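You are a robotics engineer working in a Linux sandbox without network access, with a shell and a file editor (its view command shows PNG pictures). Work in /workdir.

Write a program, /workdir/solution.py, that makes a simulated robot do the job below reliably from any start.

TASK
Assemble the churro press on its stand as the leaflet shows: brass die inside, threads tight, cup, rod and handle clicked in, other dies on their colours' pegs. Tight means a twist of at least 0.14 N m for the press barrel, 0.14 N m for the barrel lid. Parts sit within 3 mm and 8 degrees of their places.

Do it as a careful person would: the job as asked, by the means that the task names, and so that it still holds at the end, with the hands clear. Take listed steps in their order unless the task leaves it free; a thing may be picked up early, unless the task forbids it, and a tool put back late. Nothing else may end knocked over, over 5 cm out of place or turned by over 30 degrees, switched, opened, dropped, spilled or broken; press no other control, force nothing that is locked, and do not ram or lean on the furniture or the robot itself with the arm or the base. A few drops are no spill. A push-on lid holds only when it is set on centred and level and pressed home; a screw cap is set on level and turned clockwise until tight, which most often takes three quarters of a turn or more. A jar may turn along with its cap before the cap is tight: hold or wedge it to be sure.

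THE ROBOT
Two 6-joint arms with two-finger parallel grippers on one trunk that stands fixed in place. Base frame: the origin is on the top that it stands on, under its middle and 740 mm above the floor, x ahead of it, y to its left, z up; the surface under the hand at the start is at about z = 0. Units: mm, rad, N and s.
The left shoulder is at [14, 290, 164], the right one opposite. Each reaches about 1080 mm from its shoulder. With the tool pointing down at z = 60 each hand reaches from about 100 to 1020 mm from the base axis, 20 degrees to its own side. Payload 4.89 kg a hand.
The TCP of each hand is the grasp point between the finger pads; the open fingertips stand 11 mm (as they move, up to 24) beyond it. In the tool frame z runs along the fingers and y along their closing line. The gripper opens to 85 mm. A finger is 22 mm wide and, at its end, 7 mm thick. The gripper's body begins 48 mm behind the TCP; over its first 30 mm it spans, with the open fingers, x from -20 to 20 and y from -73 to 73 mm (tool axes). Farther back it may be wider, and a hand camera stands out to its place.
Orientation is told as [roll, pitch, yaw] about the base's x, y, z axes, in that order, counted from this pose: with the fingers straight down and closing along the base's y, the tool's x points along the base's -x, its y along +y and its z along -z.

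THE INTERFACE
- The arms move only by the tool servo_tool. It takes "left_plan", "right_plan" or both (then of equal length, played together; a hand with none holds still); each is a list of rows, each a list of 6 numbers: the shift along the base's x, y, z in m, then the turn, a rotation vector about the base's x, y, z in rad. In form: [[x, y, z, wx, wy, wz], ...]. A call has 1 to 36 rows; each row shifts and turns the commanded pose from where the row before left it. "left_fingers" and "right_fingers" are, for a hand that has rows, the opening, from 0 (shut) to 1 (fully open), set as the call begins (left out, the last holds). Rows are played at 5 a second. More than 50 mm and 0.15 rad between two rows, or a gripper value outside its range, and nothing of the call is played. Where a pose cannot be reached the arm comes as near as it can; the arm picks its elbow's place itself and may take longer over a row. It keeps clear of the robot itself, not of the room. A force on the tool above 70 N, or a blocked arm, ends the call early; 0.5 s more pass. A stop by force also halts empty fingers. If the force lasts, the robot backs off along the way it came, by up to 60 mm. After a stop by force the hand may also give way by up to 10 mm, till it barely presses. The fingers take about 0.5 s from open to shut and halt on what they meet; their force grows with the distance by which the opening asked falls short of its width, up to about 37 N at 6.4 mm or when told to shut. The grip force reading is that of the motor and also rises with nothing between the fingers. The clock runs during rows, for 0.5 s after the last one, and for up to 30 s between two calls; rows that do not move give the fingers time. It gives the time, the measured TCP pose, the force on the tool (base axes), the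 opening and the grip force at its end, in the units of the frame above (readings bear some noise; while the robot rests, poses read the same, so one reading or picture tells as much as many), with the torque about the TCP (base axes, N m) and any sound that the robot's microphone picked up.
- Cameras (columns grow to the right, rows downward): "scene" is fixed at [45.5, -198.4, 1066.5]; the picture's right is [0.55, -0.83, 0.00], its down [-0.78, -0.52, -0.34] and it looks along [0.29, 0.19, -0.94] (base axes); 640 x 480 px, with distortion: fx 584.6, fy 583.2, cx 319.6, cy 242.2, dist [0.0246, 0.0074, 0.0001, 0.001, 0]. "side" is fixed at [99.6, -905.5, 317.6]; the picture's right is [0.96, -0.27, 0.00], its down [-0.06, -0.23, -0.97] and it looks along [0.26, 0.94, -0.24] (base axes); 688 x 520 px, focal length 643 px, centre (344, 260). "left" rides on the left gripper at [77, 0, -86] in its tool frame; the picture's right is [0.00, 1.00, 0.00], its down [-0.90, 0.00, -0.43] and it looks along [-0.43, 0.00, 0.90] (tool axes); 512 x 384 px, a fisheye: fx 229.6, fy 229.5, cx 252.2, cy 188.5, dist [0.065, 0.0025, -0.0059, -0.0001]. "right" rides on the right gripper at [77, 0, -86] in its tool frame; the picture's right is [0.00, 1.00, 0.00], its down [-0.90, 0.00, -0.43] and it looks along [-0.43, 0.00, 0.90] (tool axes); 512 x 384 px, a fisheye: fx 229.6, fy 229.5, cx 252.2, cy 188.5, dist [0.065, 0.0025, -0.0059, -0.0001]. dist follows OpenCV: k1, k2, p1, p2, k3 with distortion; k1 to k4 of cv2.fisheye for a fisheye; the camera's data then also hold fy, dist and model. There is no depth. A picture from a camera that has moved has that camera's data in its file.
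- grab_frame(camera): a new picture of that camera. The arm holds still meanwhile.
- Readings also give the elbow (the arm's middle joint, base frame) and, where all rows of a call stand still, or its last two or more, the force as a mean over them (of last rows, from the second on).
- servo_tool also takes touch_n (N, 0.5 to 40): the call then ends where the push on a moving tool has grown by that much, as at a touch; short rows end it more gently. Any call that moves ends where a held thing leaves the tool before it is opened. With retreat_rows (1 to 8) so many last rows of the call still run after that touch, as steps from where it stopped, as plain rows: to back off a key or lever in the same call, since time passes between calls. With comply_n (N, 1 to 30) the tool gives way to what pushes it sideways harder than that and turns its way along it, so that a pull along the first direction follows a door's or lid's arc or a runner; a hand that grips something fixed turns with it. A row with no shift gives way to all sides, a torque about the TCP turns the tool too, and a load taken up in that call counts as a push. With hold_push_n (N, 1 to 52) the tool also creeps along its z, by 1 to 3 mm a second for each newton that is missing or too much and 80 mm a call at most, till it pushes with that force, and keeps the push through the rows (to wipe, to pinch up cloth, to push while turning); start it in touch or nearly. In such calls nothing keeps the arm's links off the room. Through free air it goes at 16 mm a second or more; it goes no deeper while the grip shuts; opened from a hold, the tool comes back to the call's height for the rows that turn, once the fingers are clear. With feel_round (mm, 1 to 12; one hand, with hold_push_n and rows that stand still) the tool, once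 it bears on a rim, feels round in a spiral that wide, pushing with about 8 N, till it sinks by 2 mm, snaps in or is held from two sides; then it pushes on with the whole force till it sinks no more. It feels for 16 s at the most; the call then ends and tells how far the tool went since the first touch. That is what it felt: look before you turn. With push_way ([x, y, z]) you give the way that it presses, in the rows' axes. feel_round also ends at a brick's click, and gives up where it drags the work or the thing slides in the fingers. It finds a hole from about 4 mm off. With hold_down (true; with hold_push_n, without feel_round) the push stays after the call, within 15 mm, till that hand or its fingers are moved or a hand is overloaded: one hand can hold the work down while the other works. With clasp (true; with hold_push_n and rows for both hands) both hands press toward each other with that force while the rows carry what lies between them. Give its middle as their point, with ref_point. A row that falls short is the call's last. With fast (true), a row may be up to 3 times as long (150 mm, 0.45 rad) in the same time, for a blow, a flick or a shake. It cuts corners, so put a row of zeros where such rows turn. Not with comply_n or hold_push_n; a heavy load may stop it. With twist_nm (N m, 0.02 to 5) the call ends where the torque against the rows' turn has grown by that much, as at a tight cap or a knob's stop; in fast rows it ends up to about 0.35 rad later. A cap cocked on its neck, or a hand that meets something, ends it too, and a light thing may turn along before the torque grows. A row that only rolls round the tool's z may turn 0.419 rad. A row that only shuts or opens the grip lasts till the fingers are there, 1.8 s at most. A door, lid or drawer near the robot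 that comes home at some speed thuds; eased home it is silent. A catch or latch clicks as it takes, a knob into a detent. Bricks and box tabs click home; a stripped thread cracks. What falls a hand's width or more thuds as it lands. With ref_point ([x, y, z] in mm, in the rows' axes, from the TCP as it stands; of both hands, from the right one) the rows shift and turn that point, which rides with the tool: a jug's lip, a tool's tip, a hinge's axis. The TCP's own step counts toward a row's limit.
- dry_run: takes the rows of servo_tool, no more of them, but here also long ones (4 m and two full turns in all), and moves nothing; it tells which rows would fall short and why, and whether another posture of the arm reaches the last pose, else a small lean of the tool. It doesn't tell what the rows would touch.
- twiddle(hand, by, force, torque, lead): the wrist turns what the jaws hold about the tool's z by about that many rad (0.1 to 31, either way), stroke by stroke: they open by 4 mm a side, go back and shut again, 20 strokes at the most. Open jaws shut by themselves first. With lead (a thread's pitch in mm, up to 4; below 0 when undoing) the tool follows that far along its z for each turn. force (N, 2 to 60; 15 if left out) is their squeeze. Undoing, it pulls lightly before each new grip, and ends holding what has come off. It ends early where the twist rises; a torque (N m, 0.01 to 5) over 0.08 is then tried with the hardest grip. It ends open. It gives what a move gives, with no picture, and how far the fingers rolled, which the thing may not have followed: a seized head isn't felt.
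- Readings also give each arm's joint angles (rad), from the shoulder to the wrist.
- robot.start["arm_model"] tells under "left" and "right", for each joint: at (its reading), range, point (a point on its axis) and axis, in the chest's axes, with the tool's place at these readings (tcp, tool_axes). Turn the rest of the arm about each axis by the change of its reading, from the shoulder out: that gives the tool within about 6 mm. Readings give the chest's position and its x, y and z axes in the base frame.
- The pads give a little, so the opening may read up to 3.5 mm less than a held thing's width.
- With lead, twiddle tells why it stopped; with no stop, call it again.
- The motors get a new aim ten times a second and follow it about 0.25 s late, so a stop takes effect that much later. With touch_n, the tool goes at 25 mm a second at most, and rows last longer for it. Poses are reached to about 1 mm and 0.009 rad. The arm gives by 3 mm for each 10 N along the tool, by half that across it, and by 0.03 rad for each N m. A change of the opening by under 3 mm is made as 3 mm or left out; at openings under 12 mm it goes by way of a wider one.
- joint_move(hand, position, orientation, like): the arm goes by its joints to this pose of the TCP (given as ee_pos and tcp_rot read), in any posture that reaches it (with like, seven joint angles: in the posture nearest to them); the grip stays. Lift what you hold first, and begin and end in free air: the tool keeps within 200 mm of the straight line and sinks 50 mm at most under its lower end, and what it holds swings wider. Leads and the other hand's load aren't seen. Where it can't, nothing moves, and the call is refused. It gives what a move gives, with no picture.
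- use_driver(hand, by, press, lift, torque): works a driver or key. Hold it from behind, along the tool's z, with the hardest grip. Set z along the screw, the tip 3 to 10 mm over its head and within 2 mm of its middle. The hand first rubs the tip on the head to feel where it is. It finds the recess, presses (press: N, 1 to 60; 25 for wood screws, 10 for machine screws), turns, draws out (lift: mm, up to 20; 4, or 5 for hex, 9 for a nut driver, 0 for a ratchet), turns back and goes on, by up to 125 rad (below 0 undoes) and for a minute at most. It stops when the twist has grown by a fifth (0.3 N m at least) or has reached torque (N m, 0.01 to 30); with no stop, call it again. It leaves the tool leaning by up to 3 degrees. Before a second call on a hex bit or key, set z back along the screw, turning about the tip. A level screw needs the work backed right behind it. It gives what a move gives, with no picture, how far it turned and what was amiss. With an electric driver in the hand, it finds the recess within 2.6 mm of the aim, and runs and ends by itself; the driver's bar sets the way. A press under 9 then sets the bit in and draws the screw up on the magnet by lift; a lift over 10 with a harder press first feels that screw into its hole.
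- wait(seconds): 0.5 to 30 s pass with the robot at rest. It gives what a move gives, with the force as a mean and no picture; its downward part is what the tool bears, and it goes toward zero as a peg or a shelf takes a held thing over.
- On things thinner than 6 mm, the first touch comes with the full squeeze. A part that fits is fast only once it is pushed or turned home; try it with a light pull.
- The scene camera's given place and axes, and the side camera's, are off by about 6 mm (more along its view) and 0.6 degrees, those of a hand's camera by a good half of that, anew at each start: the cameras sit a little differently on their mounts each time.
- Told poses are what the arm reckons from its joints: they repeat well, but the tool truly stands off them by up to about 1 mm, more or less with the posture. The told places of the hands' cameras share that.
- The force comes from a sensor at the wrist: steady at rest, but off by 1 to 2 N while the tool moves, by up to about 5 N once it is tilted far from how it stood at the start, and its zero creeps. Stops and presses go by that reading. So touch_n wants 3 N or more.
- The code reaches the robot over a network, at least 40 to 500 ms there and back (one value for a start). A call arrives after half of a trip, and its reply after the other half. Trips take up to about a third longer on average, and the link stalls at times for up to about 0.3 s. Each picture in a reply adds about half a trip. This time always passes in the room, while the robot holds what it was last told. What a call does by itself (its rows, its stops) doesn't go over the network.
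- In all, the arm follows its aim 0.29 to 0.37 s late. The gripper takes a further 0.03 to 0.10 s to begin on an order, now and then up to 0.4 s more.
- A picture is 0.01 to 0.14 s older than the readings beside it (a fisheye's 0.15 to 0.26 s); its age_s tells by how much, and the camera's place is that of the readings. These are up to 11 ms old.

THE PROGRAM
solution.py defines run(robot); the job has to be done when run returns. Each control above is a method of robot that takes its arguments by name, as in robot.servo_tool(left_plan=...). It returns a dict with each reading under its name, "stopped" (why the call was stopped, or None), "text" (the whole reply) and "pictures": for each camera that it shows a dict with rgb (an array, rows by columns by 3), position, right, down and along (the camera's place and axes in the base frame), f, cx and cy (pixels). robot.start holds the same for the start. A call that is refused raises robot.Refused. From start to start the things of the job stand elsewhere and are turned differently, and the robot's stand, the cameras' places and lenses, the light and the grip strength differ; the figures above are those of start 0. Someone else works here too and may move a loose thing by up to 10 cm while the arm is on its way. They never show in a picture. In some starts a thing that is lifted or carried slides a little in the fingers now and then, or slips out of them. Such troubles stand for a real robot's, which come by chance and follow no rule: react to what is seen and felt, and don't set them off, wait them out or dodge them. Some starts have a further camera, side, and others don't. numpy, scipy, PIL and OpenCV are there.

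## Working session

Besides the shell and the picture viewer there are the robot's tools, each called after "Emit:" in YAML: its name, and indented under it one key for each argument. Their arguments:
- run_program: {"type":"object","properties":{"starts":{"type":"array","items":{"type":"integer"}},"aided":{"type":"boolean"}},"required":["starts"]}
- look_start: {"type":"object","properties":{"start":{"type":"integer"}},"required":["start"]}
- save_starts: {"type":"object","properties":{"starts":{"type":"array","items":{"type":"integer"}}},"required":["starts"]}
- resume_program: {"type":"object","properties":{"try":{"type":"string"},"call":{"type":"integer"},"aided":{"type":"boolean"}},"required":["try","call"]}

Start 0 reads:
clock: 0.0
left_ee_pos: [552.1, 102.6, 249.5]
left_tcp_rot: [0.002, 0.0, 0.004]
left_contact_force: [0.0, 0.0, 0.0]
left_wrist_torque: [0.0, 0.0, 0.0]
left_grip_width: 85.0
left_gripper_force: 0.1
left_joint angles: [0.342, 0.209, 0.0, 1.588, 1.798, 1.573, 0.346]
left_elbow: [140.9, 384.0, 579.8]
right_ee_pos: [569.0, -316.4, 283.6]
right_tcp_rot: [-0.002, 0.0, 0.0]
right_contact_force: [0.0, 0.0, 0.0]
right_wrist_torque: [0.0, 0.0, 0.0]
right_grip_width: 85.0
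right_gripper_force: 0.1
right_joint angles: [-0.059, 0.035, 0.0, 1.696, 1.731, 1.573, -0.061]
right_elbow: [76.2, -414.0, 589.1]
chest position: [-0.1, -0.0, 164.1]
chest axes: [[1.0, 0.0004, 0.0], [-0.0004, 1.0, 0.0], [0.0, 0.0, 1.0]]
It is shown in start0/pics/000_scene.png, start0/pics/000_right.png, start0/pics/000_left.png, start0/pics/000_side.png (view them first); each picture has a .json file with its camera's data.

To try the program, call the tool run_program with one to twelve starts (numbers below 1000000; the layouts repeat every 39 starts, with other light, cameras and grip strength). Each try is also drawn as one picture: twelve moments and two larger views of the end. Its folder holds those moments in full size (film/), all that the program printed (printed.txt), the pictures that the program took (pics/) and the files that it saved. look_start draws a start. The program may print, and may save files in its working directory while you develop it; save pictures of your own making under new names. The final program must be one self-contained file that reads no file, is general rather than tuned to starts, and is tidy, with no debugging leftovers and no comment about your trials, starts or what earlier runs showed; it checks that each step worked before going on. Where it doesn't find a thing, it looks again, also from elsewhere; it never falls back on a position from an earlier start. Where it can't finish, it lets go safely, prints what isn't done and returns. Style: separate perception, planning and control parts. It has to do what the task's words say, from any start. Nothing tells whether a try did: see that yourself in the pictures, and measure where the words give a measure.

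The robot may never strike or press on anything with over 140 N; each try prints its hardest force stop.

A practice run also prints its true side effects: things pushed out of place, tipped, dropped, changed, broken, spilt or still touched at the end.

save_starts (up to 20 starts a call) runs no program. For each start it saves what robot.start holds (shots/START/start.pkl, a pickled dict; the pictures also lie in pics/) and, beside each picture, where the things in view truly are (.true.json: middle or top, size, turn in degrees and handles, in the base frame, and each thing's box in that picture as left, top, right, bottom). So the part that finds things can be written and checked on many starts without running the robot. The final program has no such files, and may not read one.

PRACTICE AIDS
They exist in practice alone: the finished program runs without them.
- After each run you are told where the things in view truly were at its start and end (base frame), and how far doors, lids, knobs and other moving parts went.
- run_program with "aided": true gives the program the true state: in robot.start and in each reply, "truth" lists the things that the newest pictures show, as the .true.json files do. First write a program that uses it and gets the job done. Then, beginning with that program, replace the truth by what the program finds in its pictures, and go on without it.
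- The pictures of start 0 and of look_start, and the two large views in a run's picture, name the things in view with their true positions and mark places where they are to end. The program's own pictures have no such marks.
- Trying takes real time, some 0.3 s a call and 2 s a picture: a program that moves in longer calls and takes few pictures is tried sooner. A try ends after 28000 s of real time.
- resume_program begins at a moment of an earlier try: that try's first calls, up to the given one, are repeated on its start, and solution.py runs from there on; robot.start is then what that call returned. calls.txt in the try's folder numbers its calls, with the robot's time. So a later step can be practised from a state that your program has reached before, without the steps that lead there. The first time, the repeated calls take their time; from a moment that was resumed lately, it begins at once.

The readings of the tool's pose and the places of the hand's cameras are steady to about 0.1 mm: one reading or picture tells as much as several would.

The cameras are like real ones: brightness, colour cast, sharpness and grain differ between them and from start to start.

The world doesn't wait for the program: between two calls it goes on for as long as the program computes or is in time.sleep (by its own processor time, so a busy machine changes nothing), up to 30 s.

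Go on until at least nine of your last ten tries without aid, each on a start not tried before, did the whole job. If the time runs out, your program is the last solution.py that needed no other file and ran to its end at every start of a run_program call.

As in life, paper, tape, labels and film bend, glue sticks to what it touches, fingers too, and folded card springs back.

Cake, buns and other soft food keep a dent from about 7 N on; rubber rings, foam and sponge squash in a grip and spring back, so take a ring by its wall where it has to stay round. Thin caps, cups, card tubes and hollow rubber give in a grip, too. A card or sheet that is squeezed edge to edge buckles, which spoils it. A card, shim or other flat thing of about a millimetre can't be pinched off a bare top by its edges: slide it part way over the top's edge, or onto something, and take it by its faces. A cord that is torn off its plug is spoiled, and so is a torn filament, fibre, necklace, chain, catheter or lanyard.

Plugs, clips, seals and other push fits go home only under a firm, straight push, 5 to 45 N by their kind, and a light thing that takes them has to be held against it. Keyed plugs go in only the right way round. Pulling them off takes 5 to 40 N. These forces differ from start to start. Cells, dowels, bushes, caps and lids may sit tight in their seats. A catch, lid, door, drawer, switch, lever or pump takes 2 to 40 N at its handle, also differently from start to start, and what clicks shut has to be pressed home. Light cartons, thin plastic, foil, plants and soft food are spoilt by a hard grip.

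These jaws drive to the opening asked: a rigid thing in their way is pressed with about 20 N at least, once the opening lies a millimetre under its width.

```bash
cd /workdir; ls -laR . | head -60; cat start0/pics/*.json | head -200; nproc; free -g; python3 --version; pip list 2>/dev/null
```

```text
.:
total 16
drwxr-xr-x  4 agent agent 4096 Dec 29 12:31 .
drwxr-xr-x 22 root  root  4096 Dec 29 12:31 ..
drwxr-xr-x  2 agent agent 4096 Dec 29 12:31 pics
drwxr-xr-x  3 agent agent 4096 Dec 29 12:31 start0

./pics:
total 8
drwxr-xr-x 2 agent agent 4096 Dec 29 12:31 .
drwxr-xr-x 4 agent agent 4096 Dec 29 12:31 ..

./start0:
total 12
drwxr-xr-x 3 agent agent 4096 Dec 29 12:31 .
drwxr-xr-x 4 agent agent 4096 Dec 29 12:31 ..
drwxr-xr-x 2 agent agent 4096 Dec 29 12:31 pics

./start0/pics:
total 1536
drwxr-xr-x 2 agent agent   4096 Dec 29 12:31 .
drwxr-xr-x 3 agent agent   4096 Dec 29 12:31 ..
-rw-r--r-- 1 agent agent    268 Jan  1  1970 000_left.json
-rw-r--r-- 1 agent agent 316809 Jan  1  1970 000_left.png
-rw-r--r-- 1 agent agent    269 Jan  1  1970 000_right.json
-rw-r--r-- 1 agent agent 295337 Jan  1  1970 000_right.png
-rw-r--r-- 1 agent agent    272 Jan  1  1970 000_scene.json
-rw-r--r-- 1 agent agent 419134 Jan  1  1970 000_scene.png
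-rw-r--r-- 1 agent agent    195 Jan  1  1970 000_side.json
-rw-r--r-- 1 agent agent 504395 Jan  1  1970 000_side.png
{"position": [474.6, 102.7, 335.9], "right": [-0.0047, 1.0, 0.0004], "down": [0.9023, 0.0041, 0.4312], "along": [0.4312, 0.0023, -0.9023], "f": 229.6, "cx": 252.2, "cy": 188.5, "fy": 229.5, "dist": [0.065, 0.0025, -0.0059, -0.0001], "model": "fisheye", "age_s": 0.259}{"position": [492.6, -316.4, 369.4], "right": [-0.0024, 1.0, -0.0021], "down": [0.9027, 0.0031, 0.4304], "along": [0.4304, -0.0009, -0.9027], "f": 229.6, "cx": 252.2, "cy": 188.5, "fy": 229.5, "dist": [0.065, 0.0025, -0.0059, -0.0001], "model": "fisheye", "age_s": 0.2}{"position": [45.5, -198.4, 1066.5], "right": [0.5525, -0.8335, 0.0], "down": [-0.7824, -0.5187, -0.3448], "along": [0.2874, 0.1905, -0.9387], "f": 584.6, "cx": 319.6, "cy": 242.2, "fy": 583.2, "dist": [0.0246, 0.0074, 0.0001, 0.001, 0], "model": "radial", "age_s": 0.035}{"position": [99.6, -905.5, 317.6], "right": [0.9628, -0.2701, 0.0], "down": [-0.0641, -0.2283, -0.9715], "along": [0.2624, 0.9354, -0.2371], "f": 643.4, "cx": 344.0, "cy": 260.0, "age_s": 0.051}2
               total        used        free      shared  buff/cache   available
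Mem:               3           0           3           0           0           3
Swap:              0           0           0
Python 3.13.15
```

View /workdir/start0/pics/000_scene.png

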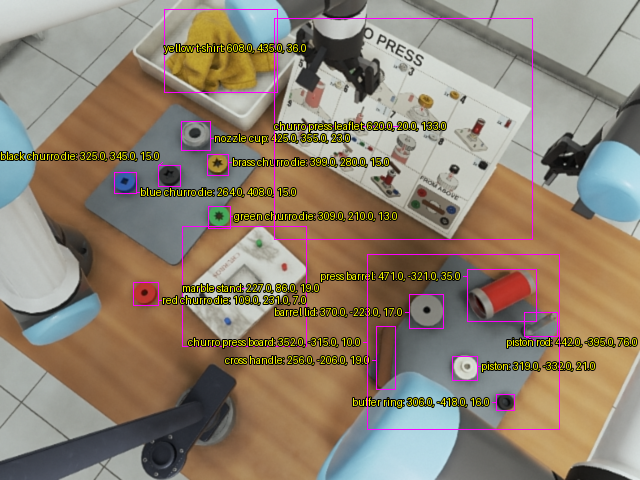

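View /workdir/start0/pics/000_right.png

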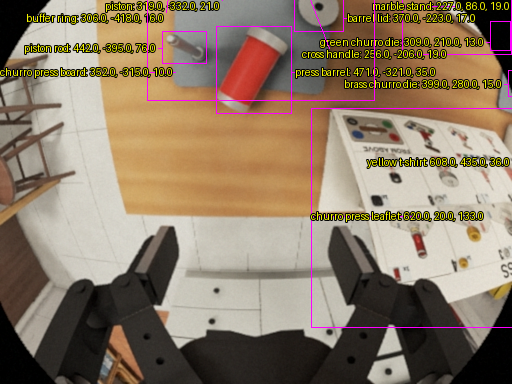

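View /workdir/start0/pics/000_left.png

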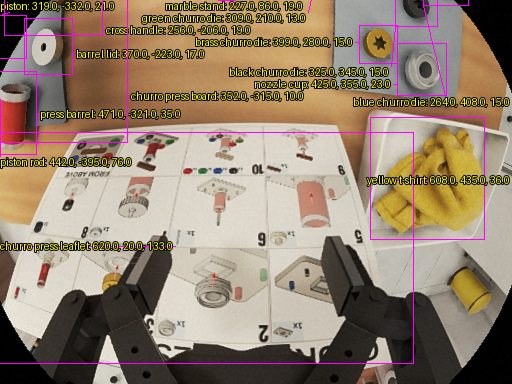

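View /workdir/start0/pics/000_side.png

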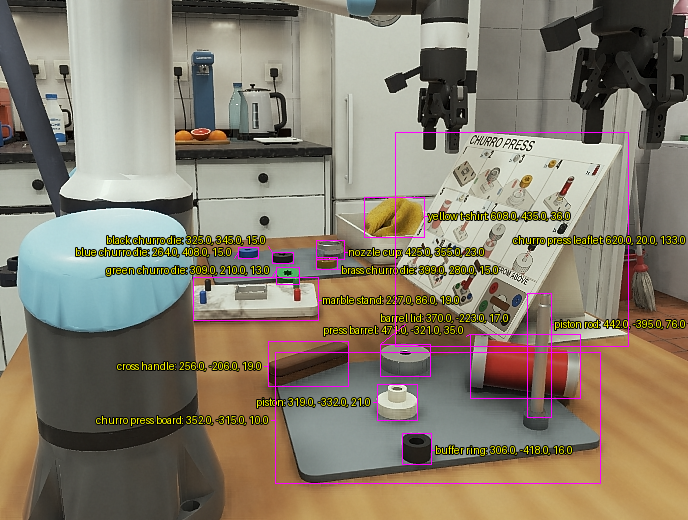

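Emit:
save_starts:
  starts: [0,1,2,3,4,5,6,7,8,9,10,11,12,13,14,15,16,17,18,19]

```text
shots/0: start.pkl, pics/000_scene.true.json, pics/000_right.true.json, pics/000_left.true.json, pics/000_side.true.json
shots/1: start.pkl, pics/000_scene.true.json, pics/000_right.true.json, pics/000_left.true.json, pics/000_side.true.json
shots/2: start.pkl, pics/000_scene.true.json, pics/000_right.true.json, pics/000_left.true.json, pics/000_side.true.json
shots/3: start.pkl, pics/000_scene.true.json, pics/000_right.true.json, pics/000_left.true.json, pics/000_side.true.json
shots/4: start.pkl, pics/000_scene.true.json, pics/000_right.true.json, pics/000_left.true.json, pics/000_side.true.json
shots/5: start.pkl, pics/000_scene.true.json, pics/000_right.true.json, pics/000_left.true.json, pics/000_side.true.json
shots/6: start.pkl, pics/000_scene.true.json, pics/000_right.true.json, pics/000_left.true.json, pics/000_side.true.json
shots/7: start.pkl, pics/000_scene.true.json, pics/000_right.true.json, pics/000_left.true.json, pics/000_side.true.json
shots/8: start.pkl, pics/000_scene.true.json, pics/000_right.true.json, pics/000_left.true.json, pics/000_side.true.json
shots/9: start.pkl, pics/000_scene.true.json, pics/000_right.true.json, pics/000_left.true.json, pics/000_side.true.json
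shots/10: start.pkl, pics/000_scene.true.json, pics/000_right.true.json, pics/000_left.true.json, pics/000_side.true.json
shots/11: start.pkl, pics/000_scene.true.json, pics/000_right.true.json, pics/000_left.true.json, pics/000_side.true.json
shots/12: start.pkl, pics/000_scene.true.json, pics/000_right.true.json, pics/000_left.true.json, pics/000_side.true.json
shots/13: start.pkl, pics/000_scene.true.json, pics/000_right.true.json, pics/000_left.true.json, pics/000_side.true.json
shots/14: start.pkl, pics/000_scene.true.json, pics/000_right.true.json, pics/000_left.true.json, pics/000_side.true.json
shots/15: start.pkl, pics/000_scene.true.json, pics/000_right.true.json, pics/000_left.true.json, pics/000_side.true.json
shots/16: start.pkl, pics/000_scene.true.json, pics/000_right.true.json, pics/000_left.true.json, pics/000_side.true.json
shots/17: start.pkl, pics/000_scene.true.json, pics/000_right.true.json, pics/000_left.true.json, pics/000_side.true.json
shots/18: start.pkl, pics/000_scene.true.json, pics/000_right.true.json, pics/000_left.true.json, pics/000_side.true.json
shots/19: start.pkl, pics/000_scene.true.json, pics/000_right.true.json, pics/000_left.true.json, pics/000_side.true.json
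```

```bash
cd /workdir; python3 -c "
import numpy, scipy, cv2, PIL; print(numpy.__version__, scipy.__version__, cv2.__version__, PIL.__version__)
import pkgutil; print([m.name for m in pkgutil.iter_modules() if 'site-packages' in str(m.module_finder)])"; which gcc g++ cc clang
```

```text
2.3.5 1.16.1 4.12.0 12.3.0
['OpenGL', 'PIL', 'absl', 'etils', 'fsspec', 'glfw', 'importlib_resources', 'mujoco', 'numpy', 'scipy', 'typing_extensions', 'zipp']which: no gcc in (/usr/local/sbin:/usr/local/bin:/usr/sbin:/usr/bin:/sbin:/bin)
which: no g++ in (/usr/local/sbin:/usr/local/bin:/usr/sbin:/usr/bin:/sbin:/bin)
which: no cc in (/usr/local/sbin:/usr/local/bin:/usr/sbin:/usr/bin:/sbin:/bin)
which: no clang in (/usr/local/sbin:/usr/local/bin:/usr/sbin:/usr/bin:/sbin:/bin)
```

Emit:
save_starts:
  starts: [20,21,22,23,24,25,26,27,28]

```text
shots/20: start.pkl, pics/000_scene.true.json, pics/000_right.true.json, pics/000_left.true.json, pics/000_side.true.json
shots/21: start.pkl, pics/000_scene.true.json, pics/000_right.true.json, pics/000_left.true.json, pics/000_side.true.json
shots/22: start.pkl, pics/000_scene.true.json, pics/000_right.true.json, pics/000_left.true.json, pics/000_side.true.json
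shots/23: start.pkl, pics/000_scene.true.json, pics/000_right.true.json, pics/000_left.true.json, pics/000_side.true.json
shots/24: start.pkl, pics/000_scene.true.json, pics/000_right.true.json, pics/000_left.true.json, pics/000_side.true.json
shots/25: start.pkl, pics/000_scene.true.json, pics/000_right.true.json, pics/000_left.true.json, pics/000_side.true.json
shots/26: start.pkl, pics/000_scene.true.json, pics/000_right.true.json, pics/000_left.true.json, pics/000_side.true.json
shots/27: start.pkl, pics/000_scene.true.json, pics/000_right.true.json, pics/000_left.true.json, pics/000_side.true.json
shots/28: start.pkl, pics/000_scene.true.json, pics/000_right.true.json, pics/000_left.true.json, pics/000_side.true.json
```

```bash
cd /workdir; ls -R shots/0; cat shots/0/pics/000_scene.true.json; echo; python3 -c "
import pickle
d=pickle.load(open('shots/0/start.pkl','rb'))
for k,v in d.items():
    if k=='pictures':
        for c,p in v.items(): print(c,{a:(b if a!='rgb' else b.shape) for a,b in p.items()})
    else: print(k,':',v)
"
```

```text
shots/0:
pics
start.pkl

shots/0/pics:
000_left.json
000_left.png
000_left.true.json
000_right.json
000_right.png
000_right.true.json
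000_scene.json
000_scene.png
000_scene.true.json
000_side.json
000_side.png
000_side.true.json
{"time_s": 0.0, "things": [{"name": "marble stand", "centre": [227.0, 86.0, 19.0], "size": [205.0, 135.0, 38.0], "yaw": 170.0, "tilt": 0, "foot_top_z": [0.0, 38.0], "box": [182, 226, 306, 346]}, {"name": "red churro die", "centre": [109.0, 231.0, 7.0], "size": [41.0, 40.0, 14.0], "yaw": 157.0, "tilt": 0, "foot_top_z": [0.0, 14.0], "box": [133, 282, 158, 305]}, {"name": "green churro die", "centre": [309.0, 210.0, 13.0], "size": [41.0, 40.0, 14.0], "yaw": 81.0, "tilt": 19, "foot_top_z": [-1.0, 27.0], "box": [208, 206, 230, 228]}, {"name": "blue churro die", "centre": [264.0, 408.0, 15.0], "size": [41.0, 40.0, 14.0], "yaw": -167.0, "tilt": 0, "foot_top_z": [8.0, 22.0], "box": [114, 172, 136, 193]}, {"name": "black churro die", "centre": [325.0, 345.0, 15.0], "size": [41.0, 40.0, 14.0], "yaw": -90.0, "tilt": 0, "foot_top_z": [8.0, 22.0], "box": [158, 165, 180, 186]}, {"name": "brass churro die", "centre": [399.0, 280.0, 15.0], "size": [41.0, 40.0, 14.0], "yaw": 47.0, "tilt": 0, "foot_top_z": [8.0, 22.0], "box": [207, 154, 228, 175]}, {"name": "piston", "centre": [319.0, -332.0, 21.0], "size": [42.0, 42.0, 26.0], "yaw": -38.0, "tilt": 0, "foot_top_z": [8.0, 34.0], "box": [452, 356, 477, 380]}, {"name": "buffer ring", "centre": [306.0, -418.0, 16.0], "size": [26.0, 25.0, 16.0], "yaw": -173.0, "tilt": 0, "foot_top_z": [8.0, 24.0], "box": [496, 394, 514, 410]}, {"name": "nozzle cup", "centre": [425.0, 355.0, 23.0], "size": [58.0, 58.0, 30.0], "yaw": -90.0, "tilt": 0, "foot_top_z": [8.0, 38.0], "box": [181, 121, 210, 150]}, {"name": "press barrel", "centre": [471.0, -321.0, 35.0], "size": [58.0, 58.0, 110.0], "yaw": -29.0, "tilt": 93, "foot_top_z": [3.0, 67.0], "box": [467, 269, 536, 321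]}, {"name": "piston rod", "centre": [442.0, -395.0, 76.0], "size": [17.0, 17.0, 135.0], "yaw": -93.0, "tilt": 0, "foot_top_z": [8.0, 143.0], "box": [524, 312, 557, 336]}, {"name": "barrel lid", "centre": [370.0, -223.0, 17.0], "size": [59.0, 59.0, 17.0], "yaw": -81.0, "tilt": 0, "foot_top_z": [8.0, 25.0], "box": [409, 294, 443, 328]}, {"name": "cross handle", "centre": [256.0, -206.0, 19.0], "size": [110.0, 24.0, 22.0], "yaw": 26.0, "tilt": 0, "foot_top_z": [8.0, 30.0], "box": [376, 326, 395, 389]}, {"name": "churro press leaflet", "centre": [620.0, 20.0, 133.0], "size": [420.0, 193.0, 265.0], "yaw": -90.0, "tilt": 0, "foot_top_z": [0.0, 265.0], "box": [274, 18, 532, 239]}, {"name": "churro press board", "centre": [352.0, -315.0, 10.0], "size": [235.0, 290.0, 19.0], "yaw": -93.0, "tilt": 0, "foot_top_z": [0.0, 19.0], "box": [367, 254, 559, 429]}, {"name": "yellow t-shirt", "centre": [608.0, 435.0, 36.0], "corners": [[507.0, 486.0, 8.0], [655.0, 317.0, 13.0], [707.0, 400.0, 6.0], [537.0, 534.0, 8.0]], "top_z": 115.0, "own_corners": [[529.0, 430.0, 5.0], [601.0, 439.0, 5.0], [657.0, 336.0, 5.0], [553.0, 511.0, 5.0]], "lies_open": 0.2, "neck": [692.0, 413.0, 9.0], "box": [164, 9, 277, 92]}]}
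stopped : None
text : clock: 0.0
left_ee_pos: [552.1, 102.6, 249.5]
left_tcp_rot: [0.002, 0.0, 0.004]
left_contact_force: [0.0, 0.0, 0.0]
left_wrist_torque: [0.0, 0.0, 0.0]
left_grip_width: 85.0
left_gripper_force: 0.1
left_joint angles: [0.342, 0.209, 0.0, 1.588, 1.798, 1.573, 0.346]
left_elbow: [140.9, 384.0, 579.8]
right_ee_pos: [569.0, -316.4, 283.6]
right_tcp_rot: [-0.002, 0.0, 0.0]
right_contact_force: [0.0, 0.0, 0.0]
right_wrist_torque: [0.0, 0.0, 0.0]
right_grip_width: 85.0
right_gripper_force: 0.1
right_joint angles: [-0.059, 0.035, 0.0, 1.696, 1.731, 1.573, -0.061]
right_elbow: [76.2, -414.0, 589.1]
chest position: [-0.1, -0.0, 164.1]
chest axes: [[1.0, 0.0004, 0.0], [-0.0004, 1.0, 0.0], [0.0, 0.0, 1.0]]
clock : 0.0
left_ee_pos : [552.1, 102.6, 249.5]
left_tcp_rot : [0.002, 0.0, 0.004]
left_contact_force : [0.0, 0.0, 0.0]
left_wrist_torque : [0.0, 0.0, 0.0]
left_grip_width : 85.0
left_gripper_force : 0.1
left_joint angles : [0.342, 0.209, 0.0, 1.588, 1.798, 1.573, 0.346]
left_elbow : [140.9, 384.0, 579.8]
right_ee_pos : [569.0, -316.4, 283.6]
right_tcp_rot : [-0.002, 0.0, 0.0]
right_contact_force : [0.0, 0.0, 0.0]
right_wrist_torque : [0.0, 0.0, 0.0]
right_grip_width : 85.0
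right_gripper_force : 0.1
right_joint angles : [-0.059, 0.035, 0.0, 1.696, 1.731, 1.573, -0.061]
right_elbow : [76.2, -414.0, 589.1]
chest position : [-0.1, -0.0, 164.1]
chest axes : [[1.0, 0.0004, 0.0], [-0.0004, 1.0, 0.0], [0.0, 0.0, 1.0]]
scene {'position': array([  45.5, -198.4, 1066.5]), 'right': array([ 0.5525, -0.8335,  0.    ]), 'down': array([-0.7824, -0.5187, -0.3448]), 'along': array([ 0.2874,  0.1905, -0.9387]), 'f': 584.6, 'cx': 319.6, 'cy': 242.2, 'fy': 583.2, 'dist': array([0.0246, 0.0074, 0.0001, 0.001 , 0.    ]), 'model': 'radial', 'age_s': 0.035, 'rgb': (480, 640, 3)}
right {'position': array([ 492.6, -316.4,  369.4]), 'right': array([-0.0024,  1.    , -0.0021]), 'down': array([0.9027, 0.0031, 0.4304]), 'along': array([ 4.304e-01, -9.000e-04, -9.027e-01]), 'f': 229.6, 'cx': 252.2, 'cy': 188.5, 'fy': 229.5, 'dist': array([ 0.065 ,  0.0025, -0.0059, -0.0001]), 'model': 'fisheye', 'age_s': 0.2, 'rgb': (384, 512, 3)}
left {'position': array([474.6, 102.7, 335.9]), 'right': array([-4.7e-03,  1.0e+00,  4.0e-04]), 'down': array([0.9023, 0.0041, 0.4312]), 'along': array([ 0.4312,  0.0023, -0.9023]), 'f': 229.6, 'cx': 252.2, 'cy': 188.5, 'fy': 229.5, 'dist': array([ 0.065 ,  0.0025, -0.0059, -0.0001]), 'model': 'fisheye', 'age_s': 0.259, 'rgb': (384, 512, 3)}
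side {'position': array([  99.6, -905.5,  317.6]), 'right': array([ 0.9628, -0.2701,  0.    ]), 'down': array([-0.0641, -0.2283, -0.9715]), 'along': array([ 0.2624,  0.9354, -0.2371]), 'f': 643.4, 'cx': 344.0, 'cy': 260.0, 'age_s': 0.051, 'rgb': (520, 688, 3)}
arm_model : {'left': {'at': [0.34261, 0.20892, 0.0, 1.58842, 1.79717, 1.57167, 0.34488], 'range': [[-2.96706, 2.96706], [-1.65806, 1.95477], [0.0, 0.0], [0.03491, 2.86234], [-1.15192, 4.76475], [-2.96706, 2.96706], [-3.05433, 3.05433]], 'point': [[60.0, 420.0, 0.0], [13.6, 290.0, 0.0], [13.6, 290.0, 0.0], [140.7, 383.8, 415.8], [500.5, 255.5, 327.7], [457.8, 135.9, 327.7], [552.0, 102.4, 227.7]], 'axis': [[0.0, 0.0, -1.0], [0.3359, 0.9419, 0.0], [0.0, 0.0, 0.0], [0.3359, 0.9419, 0.0], [-0.3359, -0.9419, 0.0], [0.9419, -0.3359, -0.0004], [0.0, -0.001, 1.0]], 'slides': [False, False, False, False, False, False, False], 'tcp': [552.0, 102.5, 85.6], 'tool_axes': [[-1.0, -0.0023, 0.0], [-0.0023, 1.0, 0.001], [0.0, 0.001, -1.0]]}, 'right': {'at': [-0.06004, 0.03543, 0.0, 1.69698, 1.73206, 1.57237, -0.06021], 'range': [[-2.96706, 2.96706], [-1.65806, 1.95477], [0.0, 0.0], [0.03491, 2.86234], [-1.15192, 4.76475], [-2.96706, 2.96706], [-3.05433, 3.05433]], 'point': [[60.0, -420.0, 0.0], [68.3, -282.2, 0.0], [68.3, -282.2, 0.0], [75.4, -413.9, 424.8], [461.6, -437.1, 361.7], [469.2, -310.3, 361.7], [569.0, -316.5, 261.7]], 'axis': [[0.0, 0.0, 1.0], [0.0599, 0.9982, 0.0], [0.0, 0.0, 0.0], [0.0599, 0.9982, 0.0], [-0.0599, -0.9982, 0.0], [-0.9982, 0.0599, 0.0004], [-0.0004, -0.0015, -1.0]], 'slides': [False, False, False, False, False, False, False], 'tcp': [568.9, -316.7, 119.6], 'tool_axes': [[-1.0, -0.0003, 0.0004], [-0.0003, 1.0, -0.0015], [-0.0004, -0.0015, -1.0]]}}
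```

```bash
cd /workdir; mkdir -p tools view; cat > tools/truth.py <<'E'
import json,glob,sys
def load(s):
    T={}
    for f in sorted(glob.glob(f'/workdir/shots/{s}/pics/000_*.true.json')):
        for t in json.load(open(f))['things']:
            T.setdefault(t['name'],t)
    return T
if __name__=='__main__':
    names=set()
    A={s:load(s) for s in range(29)}
    for s in A: names|=set(A[s])
    for n in sorted(names):
        print('==',n, sum(n in A[s] for s in A))
        if n.endswith('die') or n in ('marble stand','piston','buffer ring','nozzle cup','press barrel','piston rod','barrel lid','cross handle','churro press leaflet','churro press board'):
            print('; '.join(f"{s}:{[int(v) for v in A[s][n]['centre']]} y{int(A[s][n]['yaw'])}"+(f" t{A[s][n]['tilt']}" if A[s][n]['tilt'] else '') for s in A if n in A[s]))
            print(set(tuple(A[s][n]['size']) for s in A if n in A[s]))
E
python3 tools/truth.py
python3 -c "
import cv2,numpy as np
for k,rng in enumerate([range(0,12),range(12,24)]):
    ims=[cv2.imread(f'shots/{s}/pics/000_scene.png') for s in rng]
    for s,i in zip(rng,ims): cv2.putText(i,str(s),(5,30),0,1,(0,0,255),2)
    m=np.vstack([np.hstack(ims[r*3:r*3+3]) for r in range(4)])
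    cv2.imwrite(f'view/m{k}.jpg',m)
"
```

```text
== barrel lid 29
0:[370, -223, 17] y-81; 1:[392, -194, 15] y-28 t14; 2:[382, -206, 17] y-154; 3:[399, -299, 17] y108; 4:[319, -284, 17] y-27; 5:[358, -299, 17] y-48; 6:[472, -361, 16] y-161 t14; 7:[349, -234, 17] y-11; 8:[392, -213, 17] y176; 9:[389, -218, 17] y-177; 10:[305, -228, 17] y153; 11:[416, -344, 17] y72; 12:[299, -287, 17] y166; 13:[297, -318, 17] y-27; 14:[297, -234, 14] y94 t11; 15:[328, -178, 17] y-49; 16:[337, -135, 14] y-68 t12; 17:[327, -362, 17] y49; 18:[342, -114, 17] y-157; 19:[437, -493, 17] y145; 20:[390, -290, 17] y-9; 21:[326, -203, 17] y107; 22:[376, -287, 17] y96; 23:[341, -545, 15] y-19 t13; 24:[384, -232, 17] y-92; 25:[430, -247, 17] y63; 26:[349, -397, 17] y27; 27:[472, -304, 14] y-78 t10; 28:[370, -250, 17] y-90
{(59.0, 59.0, 17.0)}
== black churro die 29
0:[325, 345, 15] y-90; 1:[286, 408, 15] y-73; 2:[340, 382, 15] y-3; 3:[375, 345, 15] y-90; 4:[299, 383, 15] y-13; 5:[375, 245, 15] y-90; 6:[249, 354, 15] y-46; 7:[375, 337, 15] y-90; 8:[307, 427, 15] y-107; 9:[357, 353, 15] y-90; 10:[291, 310, 15] y-166; 11:[333, 410, 15] y-66; 12:[325, 395, 15] y-90; 13:[282, 385, 15] y-107; 14:[325, 295, 15] y-90; 15:[269, 437, 15] y158; 16:[283, 404, 15] y-8; 17:[249, 464, 15] y126; 18:[380, 456, 15] y-90; 19:[369, 309, 15] y-88; 20:[340, 401, 15] y-176; 21:[278, 413, 15] y92; 22:[330, 352, 15] y-157; 23:[348, 242, 15] y-89; 24:[338, 420, 15] y89; 25:[325, 295, 15] y-90; 26:[297, 255, 15] y-150; 27:[272, 479, 15] y63; 28:[355, 344, 15] y-87
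{(41.0, 40.0, 14.0)}
== blue churro die 29
0:[264, 408, 15] y-167; 1:[270, 348, 15] y-95; 2:[287, 326, 15] y-79; 3:[320, 414, 15] y-39; 4:[217, 355, 15] y112; 5:[318, 289, 15] y-179; 6:[225, 289, 15] y-89; 7:[263, 399, 15] y-4; 8:[275, 345, 15] y-90; 9:[262, 391, 15] y78; 10:[212, 427, 15] y-156; 11:[306, 340, 15] y-152; 12:[234, 442, 15] y67; 13:[211, 363, 15] y-11; 14:[279, 364, 15] y-129; 15:[213, 382, 15] y-84; 16:[225, 395, 15] y-90; 17:[212, 400, 15] y-180; 18:[311, 476, 15] y-140; 19:[282, 350, 15] y116; 20:[275, 345, 15] y-90; 21:[281, 323, 15] y124; 22:[302, 421, 15] y-164; 23:[268, 298, 15] y-140; 24:[332, 346, 15] y80; 25:[282, 363, 15] y-147; 26:[330, 319, 15] y176; 27:[223, 380, 15] y78; 28:[277, 412, 15] y-60
{(41.0, 40.0, 14.0)}
== brass churro die 29
0:[399, 280, 15] y47; 1:[462, 249, 15] y-95; 2:[432, 210, 15] y-123; 3:[372, 257, 15] y78; 4:[442, 156, 14] y179 t22; 5:[436, 148, 15] y17; 6:[460, 185, 15] y116; 7:[462, 251, 15] y-25; 8:[433, 209, 13] y-65 t17; 9:[514, 223, 11] y11 t13; 10:[425, 265, 15] y-90; 11:[461, 236, 15] y-2; 12:[401, 287, 15] y118; 13:[401, 234, 15] y1; 14:[276, 163, 14] y77 t22; 15:[394, 264, 13] y-2 t19; 16:[274, 500, 15] y-60; 17:[465, 292, 15] y174; 18:[465, 373, 15] y-100; 19:[439, 219, 15] y175; 20:[475, 265, 15] y-90; 21:[366, 231, 15] y-57; 22:[314, 222, 12] y4 t16; 23:[494, 118, 13] y-132 t20; 24:[473, 240, 15] y-123; 25:[419, 180, 15] y82; 26:[466, 156, 15] y-86; 27:[381, 259, 13] y160 t20; 28:[448, 233, 15] y147
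{(41.0, 40.0, 14.0)}
== buffer ring 29
0:[306, -418, 16] y-173; 1:[517, -407, 14] y-172 t34; 2:[506, -442, 12] y36 t24; 3:[355, -187, 8] y-165; 4:[433, -479, 16] y155; 5:[417, -528, 16] y65; 6:[321, -443, 16] y101; 7:[400, -321, 16] y175; 8:[381, -382, 16] y76; 9:[530, -269, 16] y-142; 10:[319, -316, 16] y108; 11:[366, -411, 16] y-151; 12:[480, -343, 8] y107; 13:[293, -395, 16] y-36; 14:[276, -459, 16] y171; 15:[292, -288, 16] y-113; 16:[378, -225, 16] y155; 17:[374, -244, 16] y172; 18:[350, -252, 16] y-138; 19:[370, -407, 16] y-55; 20:[382, -430, 16] y115; 21:[310, -417, 16] y-99; 22:[399, -406, 16] y61; 23:[355, -346, 16] y119; 24:[353, -348, 16] y141; 25:[360, -367, 16] y-110; 26:[493, -435, 16] y43; 27:[332, -293, 16] y11; 28:[489, -189, 13] y-179 t28
{(26.0, 25.0, 16.0)}
== churro press board 26
0:[352, -315, 10] y-93; 1:[373, -316, 10] y-94; 2:[375, -315, 10] y-90; 3:[360, -335, 10] y-95; 5:[377, -415, 10] y-89; 6:[323, -339, 10] y-94; 7:[382, -319, 10] y-84; 8:[393, -304, 10] y-96; 9:[396, -332, 10] y-80; 11:[386, -307, 10] y-98; 12:[320, -269, 10] y-92; 14:[316, -366, 10] y-92; 15:[324, -282, 10] y-95; 16:[325, -265, 10] y-90; 17:[300, -259, 10] y-90; 18:[371, -227, 10] y-90; 19:[389, -383, 10] y-78; 20:[382, -329, 10] y-93; 21:[331, -310, 10] y-90; 22:[375, -315, 10] y-90; 23:[340, -416, 10] y-102; 24:[387, -297, 10] y-92; 25:[330, -362, 10] y-90; 26:[350, -410, 10] y-88; 27:[312, -276, 10] y-94; 28:[375, -315, 10] y-90
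{(235.0, 290.0, 19.0)}
== churro press leaflet 29
0:[620, 20, 133] y-90; 1:[657, -7, 133] y-89; 2:[651, 44, 133] y-87; 3:[681, -31, 133] y-89; 4:[635, -20, 133] y-90; 5:[678, -56, 133] y-88; 6:[622, -42, 133] y-88; 7:[657, -1, 133] y-91; 8:[676, 9, 133] y-92; 9:[672, 7, 133] y-91; 10:[635, -79, 133] y-90; 11:[670, 20, 133] y-90; 12:[602, -28, 133] y-95; 13:[627, 38, 133] y-88; 14:[624, -43, 133] y-89; 15:[590, 96, 133] y-88; 16:[605, 14, 133] y-93; 17:[608, 31, 133] y-84; 18:[677, 126, 133] y-91; 19:[676, -15, 133] y-92; 20:[648, 41, 133] y-88; 21:[595, 30, 133] y-89; 22:[651, -52, 133] y-95; 23:[670, -80, 133] y-90; 24:[675, 30, 133] y-88; 25:[601, -31, 133] y-86; 26:[635, -121, 133] y-90; 27:[615, 32, 133] y-85; 28:[653, -44, 133] y-87
{(420.0, 193.0, 265.0)}
== cross handle 29
0:[256, -206, 19] y26; 1:[291, -292, 19] y-104; 2:[288, -342, 19] y25; 3:[272, -338, 19] y60; 4:[275, -419, 19] y-91; 5:[281, -442, 19] y-100; 6:[207, -262, 19] y152; 7:[232, -243, 19] y93; 8:[238, -217, 16] y-80 t11; 9:[313, -292, 19] y103; 10:[151, -245, 16] y-178 t6; 11:[290, -206, 19] y44; 12:[251, -157, 19] y86; 13:[207, -249, 19] y111; 14:[222, -398, 19] y94; 15:[223, -240, 19] y92; 16:[158, -192, 11] y-91; 17:[44, -169, 11] y42; 18:[227, -147, 19] y-163; 19:[292, -404, 19] y-78; 20:[282, -324, 19] y-93; 21:[238, -370, 19] y-128; 22:[158, -217, 11] y-50; 23:[257, -336, 19] y-107; 24:[266, -206, 19] y115; 25:[230, -362, 19] y-90; 26:[223, -299, 19] y-11; 27:[205, -166, 19] y-120; 28:[288, -360, 19] y-127
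{(110.0, 24.0, 22.0)}
== green churro die 29
0:[309, 210, 13] y81 t19; 1:[379, 250, 15] y-74; 2:[368, 207, 15] y162; 3:[241, 224, 15] y-93; 4:[369, 210, 15] y-8; 5:[360, 129, 15] y-180; 6:[303, 170, 15] y164; 7:[296, 214, 15] y-52; 8:[359, 218, 15] y-87; 9:[322, 272, 15] y-120; 10:[328, 229, 15] y-45; 11:[378, 224, 15] y68; 12:[325, 315, 15] y-90; 13:[286, 273, 15] y-1; 14:[359, 200, 15] y38; 15:[328, 259, 13] y33 t19; 16:[445, 280, 15] y-150; 17:[399, 280, 15] y-100; 18:[349, 547, 15] y-100; 19:[331, 238, 15] y102; 20:[400, 255, 15] y-122; 21:[301, 237, 15] y-12; 22:[467, 231, 14] y145 t24; 23:[414, 165, 15] y-80; 24:[343, 224, 15] y68; 25:[305, 197, 15] y56; 26:[359, 153, 15] y127; 27:[265, 277, 15] y147; 28:[323, 270, 15] y71
{(41.0, 40.0, 14.0)}
== marble stand 29
0:[227, 86, 19] y170; 1:[323, -27, 19] y31; 2:[355, -35, 19] y168; 3:[230, 43, 19] y150; 4:[336, 18, 19] y-164; 5:[314, -82, 19] y111; 6:[374, -34, 19] y-95; 7:[406, 84, 19] y170; 8:[371, -24, 19] y-20; 9:[315, 42, 19] y176; 10:[264, -1, 19] y-134; 11:[265, -13, 19] y79; 12:[284, 126, 19] y-16; 13:[218, -75, 19] y-20; 14:[229, -78, 19] y-10; 15:[312, 91, 19] y10; 16:[255, 86, 19] y-38; 17:[286, 67, 19] y134; 18:[337, 148, 19] y7; 19:[291, 15, 19] y-9; 20:[268, -13, 19] y-55; 21:[246, 35, 19] y133; 22:[269, -3, 19] y9; 23:[410, -71, 19] y90; 24:[380, 5, 19] y-154; 25:[241, -105, 19] y33; 26:[343, -72, 19] y-97; 27:[287, 88, 19] y164; 28:[291, -48, 19] y126
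{(205.0, 135.0, 38.0)}
== nozzle cup 29
0:[425, 355, 23] y-90; 1:[470, 339, 23] y-95; 2:[470, 326, 23] y-91; 3:[489, 270, 23] y56; 4:[429, 299, 23] y-92; 5:[475, 255, 23] y-90; 6:[425, 302, 23] y-89; 7:[475, 348, 23] y-90; 8:[475, 355, 23] y-90; 9:[457, 363, 23] y-90; 10:[425, 355, 23] y-90; 11:[475, 355, 23] y-90; 12:[425, 405, 23] y-90; 13:[426, 352, 23] y-90; 14:[425, 305, 23] y-90; 15:[411, 412, 23] y-84; 16:[425, 405, 23] y-90; 17:[425, 405, 23] y-90; 18:[481, 465, 23] y-90; 19:[468, 322, 23] y-88; 20:[475, 355, 23] y-90; 21:[421, 357, 23] y-88; 22:[470, 372, 23] y-89; 23:[448, 253, 23] y-89; 24:[475, 355, 23] y-90; 25:[425, 305, 23] y-90; 26:[479, 257, 23] y-90; 27:[408, 401, 23] y-92; 28:[454, 360, 23] y-87
{(58.0, 58.0, 30.0)}
== piston 29
0:[319, -332, 21] y-38; 1:[398, -411, 21] y-72; 2:[371, -443, 18] y39 t18; 3:[363, -434, 21] y131; 4:[342, -489, 19] y-174 t23; 5:[455, -427, 21] y155; 6:[380, -350, 21] y-171; 7:[433, -260, 21] y98; 8:[503, -324, 21] y21; 9:[483, -217, 21] y31; 10:[476, -335, 20] y-109 t24; 11:[535, -405, 17] y-151 t14; 12:[353, -376, 21] y-105; 13:[480, -379, 18] y152 t18; 14:[303, -326, 21] y134; 15:[470, -376, 18] y-175 t19; 16:[440, -187, 21] y103; 17:[451, -388, 17] y126 t13; 18:[391, -341, 21] y76; 19:[381, -346, 21] y-3; 20:[354, -360, 21] y-102; 21:[484, -352, 19] y-64 t20; 22:[534, -412, 18] y-76 t15; 23:[408, -344, 21] y-12; 24:[421, -427, 18] y-70 t17; 25:[297, -458, 21] y-69; 26:[372, -538, 18] y-122 t18; 27:[347, -361, 21] y-33; 28:[378, -444, 18] y-7 t17
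{(42.0, 42.0, 26.0)}
== piston rod 29
0:[442, -395, 76] y-93; 1:[462, -398, 76] y-94; 2:[470, -390, 76] y-90; 3:[449, -417, 76] y-95; 4:[420, -440, 76] y-90; 5:[473, -488, 76] y-89; 6:[414, -419, 76] y-94; 7:[485, -384, 76] y-84; 8:[479, -389, 76] y-96; 9:[502, -391, 76] y-80; 10:[420, -390, 76] y-90; 11:[469, -395, 76] y-98; 12:[412, -347, 76] y-92; 13:[420, -390, 76] y-90; 14:[408, -445, 76] y-92; 15:[411, -366, 76] y-95; 16:[420, -340, 76] y-90; 17:[395, -334, 76] y-90; 18:[466, -302, 76] y-90; 19:[498, -437, 76] y-78; 20:[474, -408, 76] y-93; 21:[426, -385, 76] y-90; 22:[470, -390, 76] y-90; 23:[417, -509, 76] y-102; 24:[479, -375, 76] y-92; 25:[425, -438, 76] y-90; 26:[448, -481, 76] y-88; 27:[401, -358, 76] y-94; 28:[470, -390, 76] y-90
{(17.0, 17.0, 135.0)}
== press barrel 29
0:[471, -321, 35] y-29 t93; 1:[356, -325, 35] y98 t93; 2:[477, -221, 35] y64 t93; 3:[571, -248, 27] y-1 t92; 4:[463, -241, 32] y7 t98; 5:[513, -328, 33] y145 t90; 6:[430, -253, 33] y-44 t90; 7:[452, -181, 31] y162 t97; 8:[368, -324, 35] y-33 t93; 9:[442, -444, 33] y-139 t85; 10:[433, -214, 33] y-135 t90; 11:[521, -125, 27] y-132 t92; 12:[412, -237, 35] y62 t93; 13:[448, -231, 33] y-35 t90; 14:[464, -258, 33] y94 t99; 15:[481, -236, 32] y65 t98; 16:[303, -388, 33] y-117 t86; 17:[404, -123, 32] y58 t97; 18:[488, -85, 27] y171 t93; 19:[516, -161, 27] y-103 t93; 20:[530, -266, 33] y-33 t85; 21:[419, -191, 33] y95 t86; 22:[445, -283, 35] y161 t92; 23:[516, -361, 32] y-39 t87; 24:[475, -196, 34] y12 t94; 25:[462, -351, 34] y-99 t94; 26:[522, -551, 27] y-80 t93; 27:[434, -210, 35] y86 t93; 28:[465, -250, 63] y-90
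{(58.0, 58.0, 110.0)}
== red churro die 29
0:[109, 231, 7] y157; 1:[191, 228, 7] y-140; 2:[218, 231, 13] y86 t21; 3:[295, 286, 15] y9; 4:[120, 184, 7] y0; 5:[149, 132, 7] y-115; 6:[84, 205, 7] y36; 7:[246, 313, 15] y-89; 8:[196, 249, 7] y95; 9:[223, 255, 15] y-40; 10:[182, 238, 15] y52; 11:[154, 255, 7] y32; 12:[253, 320, 15] y83; 13:[128, 246, 7] y-4; 14:[79, 184, 7] y-46; 15:[187, 300, 15] y50; 16:[195, 328, 15] y94; 17:[97, 295, 7] y179; 18:[201, 325, 7] y-17; 19:[146, 187, 7] y29; 20:[280, 236, 15] y71; 21:[225, 259, 15] y-88; 22:[84, 233, 7] y-101; 23:[267, 131, 15] y45; 24:[253, 328, 15] y1; 25:[141, 183, 7] y46; 26:[293, 190, 15] y-173; 27:[176, 304, 15] y-134; 28:[223, 259, 15] y77
{(41.0, 40.0, 14.0)}
== washing basin 2
== yellow t-shirt 10
```

View /workdir/view/m0.jpg

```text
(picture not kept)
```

```bash
cd /workdir; cat > tools/base0.py <<'E'
import numpy as np, cv2, pickle, json
from scipy.spatial.transform import Rotation as Rot
R0=np.diag([-1.,1.,-1.])
def rpy2R(r): return Rot.from_euler('xyz',r).as_matrix()@R0
def R2rpy(R): return Rot.from_matrix(R@R0.T).as_euler('xyz')
class Arm:
    def __init__(s,robot,hand,st):
        s.robot=robot; s.hand=hand; s.st=st
        s.p=np.array(st['r'][hand+'_ee_pos'],float); s.R=rpy2R(st['r'][hand+'_tcp_rot'])
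    def meas(s):
        r=s.st['r']; return np.array(r[s.hand+'_ee_pos'],float), rpy2R(r[s.hand+'_tcp_rot'])
    def go(s,p=None,R=None,fingers=None,step=45,rstep=0.14,hold=0,**kw):
        p=s.p if p is None else np.array(p,float); R=s.R if R is None else R
        d=p-s.p; w=Rot.from_matrix(R@s.R.T).as_rotvec()
        n=max(1,int(np.ceil(max(np.linalg.norm(d)/step,np.linalg.norm(w)/rstep))))
        rows=[list(d/n/1000)+list(w/n)]*n+[[0.]*6]*hold
        for i in range(0,len(rows),36):
            a={s.hand+'_plan':rows[i:i+36]}
            if fingers is not None: a[s.hand+'_fingers']=fingers
            r=s.robot.servo_tool(**a,**kw); s.st['r']=r
            if r['stopped']: break
        s.p,s.R=p,R
        if r['stopped']: s.p,s.R=s.meas()
        return r
E
cat tools/base0.py > solution.py; cat >> solution.py <<'E'
def run(robot):
    st={'r':robot.start}
    T={t['name']:t for t in robot.start['truth']}
    L=Arm(robot,'left',st); R=Arm(robot,'right',st)
    def pic(h,name):
        r=robot.grab_frame(camera=h); p=r['pictures'][h]
        pickle.dump(p,open(name+'.pkl','wb'))
        return r
    r=L.go([400,130,300],rpy2R([0,0,0])); print(r.keys()); print(r['text']); print(r.get('pictures',{}).keys())
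    r=pic('left','a'); print(r['text'])
    # leaflet views
    Rl=rpy2R([0,-0.55,0])
    n=np.array([-0.845,0,0.535])
    k=0
    for z in (190,110):
        for y in (170,70,-30,-130):
            c=np.array([523+z*0.63,y,z])
            cam=c+n*165
            p=cam-Rl@np.array([77,0,-86.])
            r=L.go(p,Rl); print(p,r['left_ee_pos'],r['stopped'])
            pic('left',f'leaf{k}'); k+=1
    z=45
    for y in (170,70,-30,-130):
        c=np.array([523+z*0.63,y,z]); cam=c+n*175
        p=cam-Rl@np.array([77,0,-86.])
        r=L.go(p,Rl); print(p,r['left_ee_pos'],r['stopped'])
        pic('left',f'leaf{k}'); k+=1
E
```

```text
(no output)
```

Emit:
run_program:
  starts: [0]
  aided: true

```text
start 0: the program ran to its end; ended at 21 s after 26 calls; force stops 0; side effects: none; picture: runs/003_start0/film.png
truly, at the start (base frame, mm): marble stand middle [227.0, 86.0, 19.0], turned 170.0 degrees; red churro die middle [109.0, 231.0, 7.0], turned 157.0 degrees; green churro die middle [309.0, 210.0, 13.0], turned 81.0 degrees; blue churro die middle [264.0, 408.0, 15.0], turned -167.0 degrees; black churro die middle [325.0, 345.0, 15.0], turned -90.0 degrees; brass churro die middle [399.0, 280.0, 15.0], turned 47.0 degrees; piston middle [319.0, -332.0, 21.0], turned -38.0 degrees; buffer ring middle [306.0, -418.0, 16.0], turned -173.0 degrees; nozzle cup middle [425.0, 355.0, 23.0], turned -90.0 degrees; press barrel middle [471.0, -321.0, 35.0], turned -29.0 degrees; piston rod middle [442.0, -395.0, 76.0], turned -93.0 degrees; barrel lid middle [370.0, -223.0, 17.0], turned -81.0 degrees; cross handle middle [256.0, -206.0, 19.0], turned 26.0 degrees; churro press leaflet middle [620.0, 20.0, 133.0], turned -90.0 degrees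; churro press board middle [352.0, -315.0, 10.0], turned -93.0 degrees; yellow t-shirt middle [608.0, 435.0, 36.0], its own corners (two of the hem, then the upper outer ends) [[529.0, 430.0, 5.0], [601.0, 439.0, 5.0], [657.0, 336.0, 5.0], [553.0, 511.0, 5.0]], the middle of its top edge [692.0, 413.0, 9.0], 20% lying open
truly, at the end (base frame, mm): marble stand middle [227.0, 86.0, 19.0], turned 170.0 degrees; red churro die middle [109.0, 231.0, 7.0], turned 157.0 degrees; green churro die middle [309.0, 210.0, 13.0], turned 81.0 degrees; blue churro die middle [264.0, 408.0, 15.0], turned -167.0 degrees; black churro die middle [325.0, 345.0, 15.0], turned -90.0 degrees; brass churro die middle [399.0, 280.0, 15.0], turned 47.0 degrees; piston middle [319.0, -332.0, 21.0], turned -38.0 degrees; buffer ring middle [306.0, -418.0, 16.0], turned -173.0 degrees; nozzle cup middle [425.0, 355.0, 23.0], turned -90.0 degrees; press barrel middle [471.0, -321.0, 35.0], turned -29.0 degrees; piston rod middle [442.0, -395.0, 76.0], turned -93.0 degrees; barrel lid middle [370.0, -223.0, 17.0], turned -81.0 degrees; cross handle middle [256.0, -206.0, 19.0], turned 26.0 degrees; churro press leaflet middle [620.0, 20.0, 133.0], turned -90.0 degrees; churro press board middle [352.0, -315.0, 10.0], turned -93.0 degrees
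dict_keys(['stopped', 'text', 'clock', 'left_ee_pos', 'left_tcp_rot', 'left_contact_force', 'left_wrist_torque', 'left_grip_width', 'left_gripper_force', 'left_joint angles', 'left_elbow', 'right_ee_pos', 'right_tcp_rot', 'right_contact_force', 'right_wrist_torque', 'right_grip_width', 'right_gripper_force', 'right_joint angles', 'right_elbow', "left joints allow a turn about the tool's z of", 'chest position', 'chest axes', 'truth', 'pictures'])
clock: 1.5
left_ee_pos: [400.2, 130.3, 299.8]
left_tcp_rot: [0.0, -0.004, 0.003]
left_contact_force: [0.5, 0.1, -0.6]
left_wrist_torque: [0.01, 0.08, 0.01]
left_grip_width: 85.0
left_gripper_force: 0.0
left_joint angles: [0.401, -0.152, 0.0, 1.831, 1.682, 1.573, 0.405]
left_elbow: [-2.1, 439.1, 584.0]
right_ee_pos: [569.0, -316.2, 283.5]
right_tcp_rot: [-0.002, 0.0, 0.0]
right_contact_force: [0.0, 0.0, 0.1]
right_wrist_torque: [-0.01, 0.0, -0.01]
right_grip_width: 85.0
right_gripper_force: 0.0
right_joint angles: [-0.059, 0.037, 0.0, 1.696, 1.731, 1.573, -0.059]
right_elbow: [76.2, -414.0, 589.1]
left joints allow a turn about the tool's z of: [3.316, -2.618]
chest position: [-0.1, -0.0, 164.1]
chest axes: [[1.0, 0.0001, 0.0], [-0.0001, 1.0, 0.0], [0.0, 0.0, 1.0]]
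dict_keys([])
taken
[613.87048989 170.         245.20480773] [613.6, 170.2, 245.4] None
[613.87048989  70.         245.20480773] [613.8, 69.9, 244.9] None
[613.87048989 -30.         245.20480773] [613.9, -29.8, 244.1] None
[ 613.87048989 -130.          245.20480773] [613.5, -129.8, 244.7] None
[563.47048989 170.         165.20480773] [563.7, 171.0, 165.0] None
[563.47048989  70.         165.20480773] [563.2, 70.3, 164.9] None
[563.47048989 -30.         165.20480773] [563.5, -29.5, 164.7] None
[ 563.47048989 -130.          165.20480773] [563.3, -129.6, 164.9] None
[514.07048989 170.         105.55480773] [513.2, 171.5, 105.5] None
[514.07048989  70.         105.55480773] [513.2, 70.8, 105.5] None
[514.07048989 -30.         105.55480773] [513.7, -29.1, 105.2] None
[ 514.07048989 -130.          105.55480773] [513.4, -128.6, 106.0] None
```

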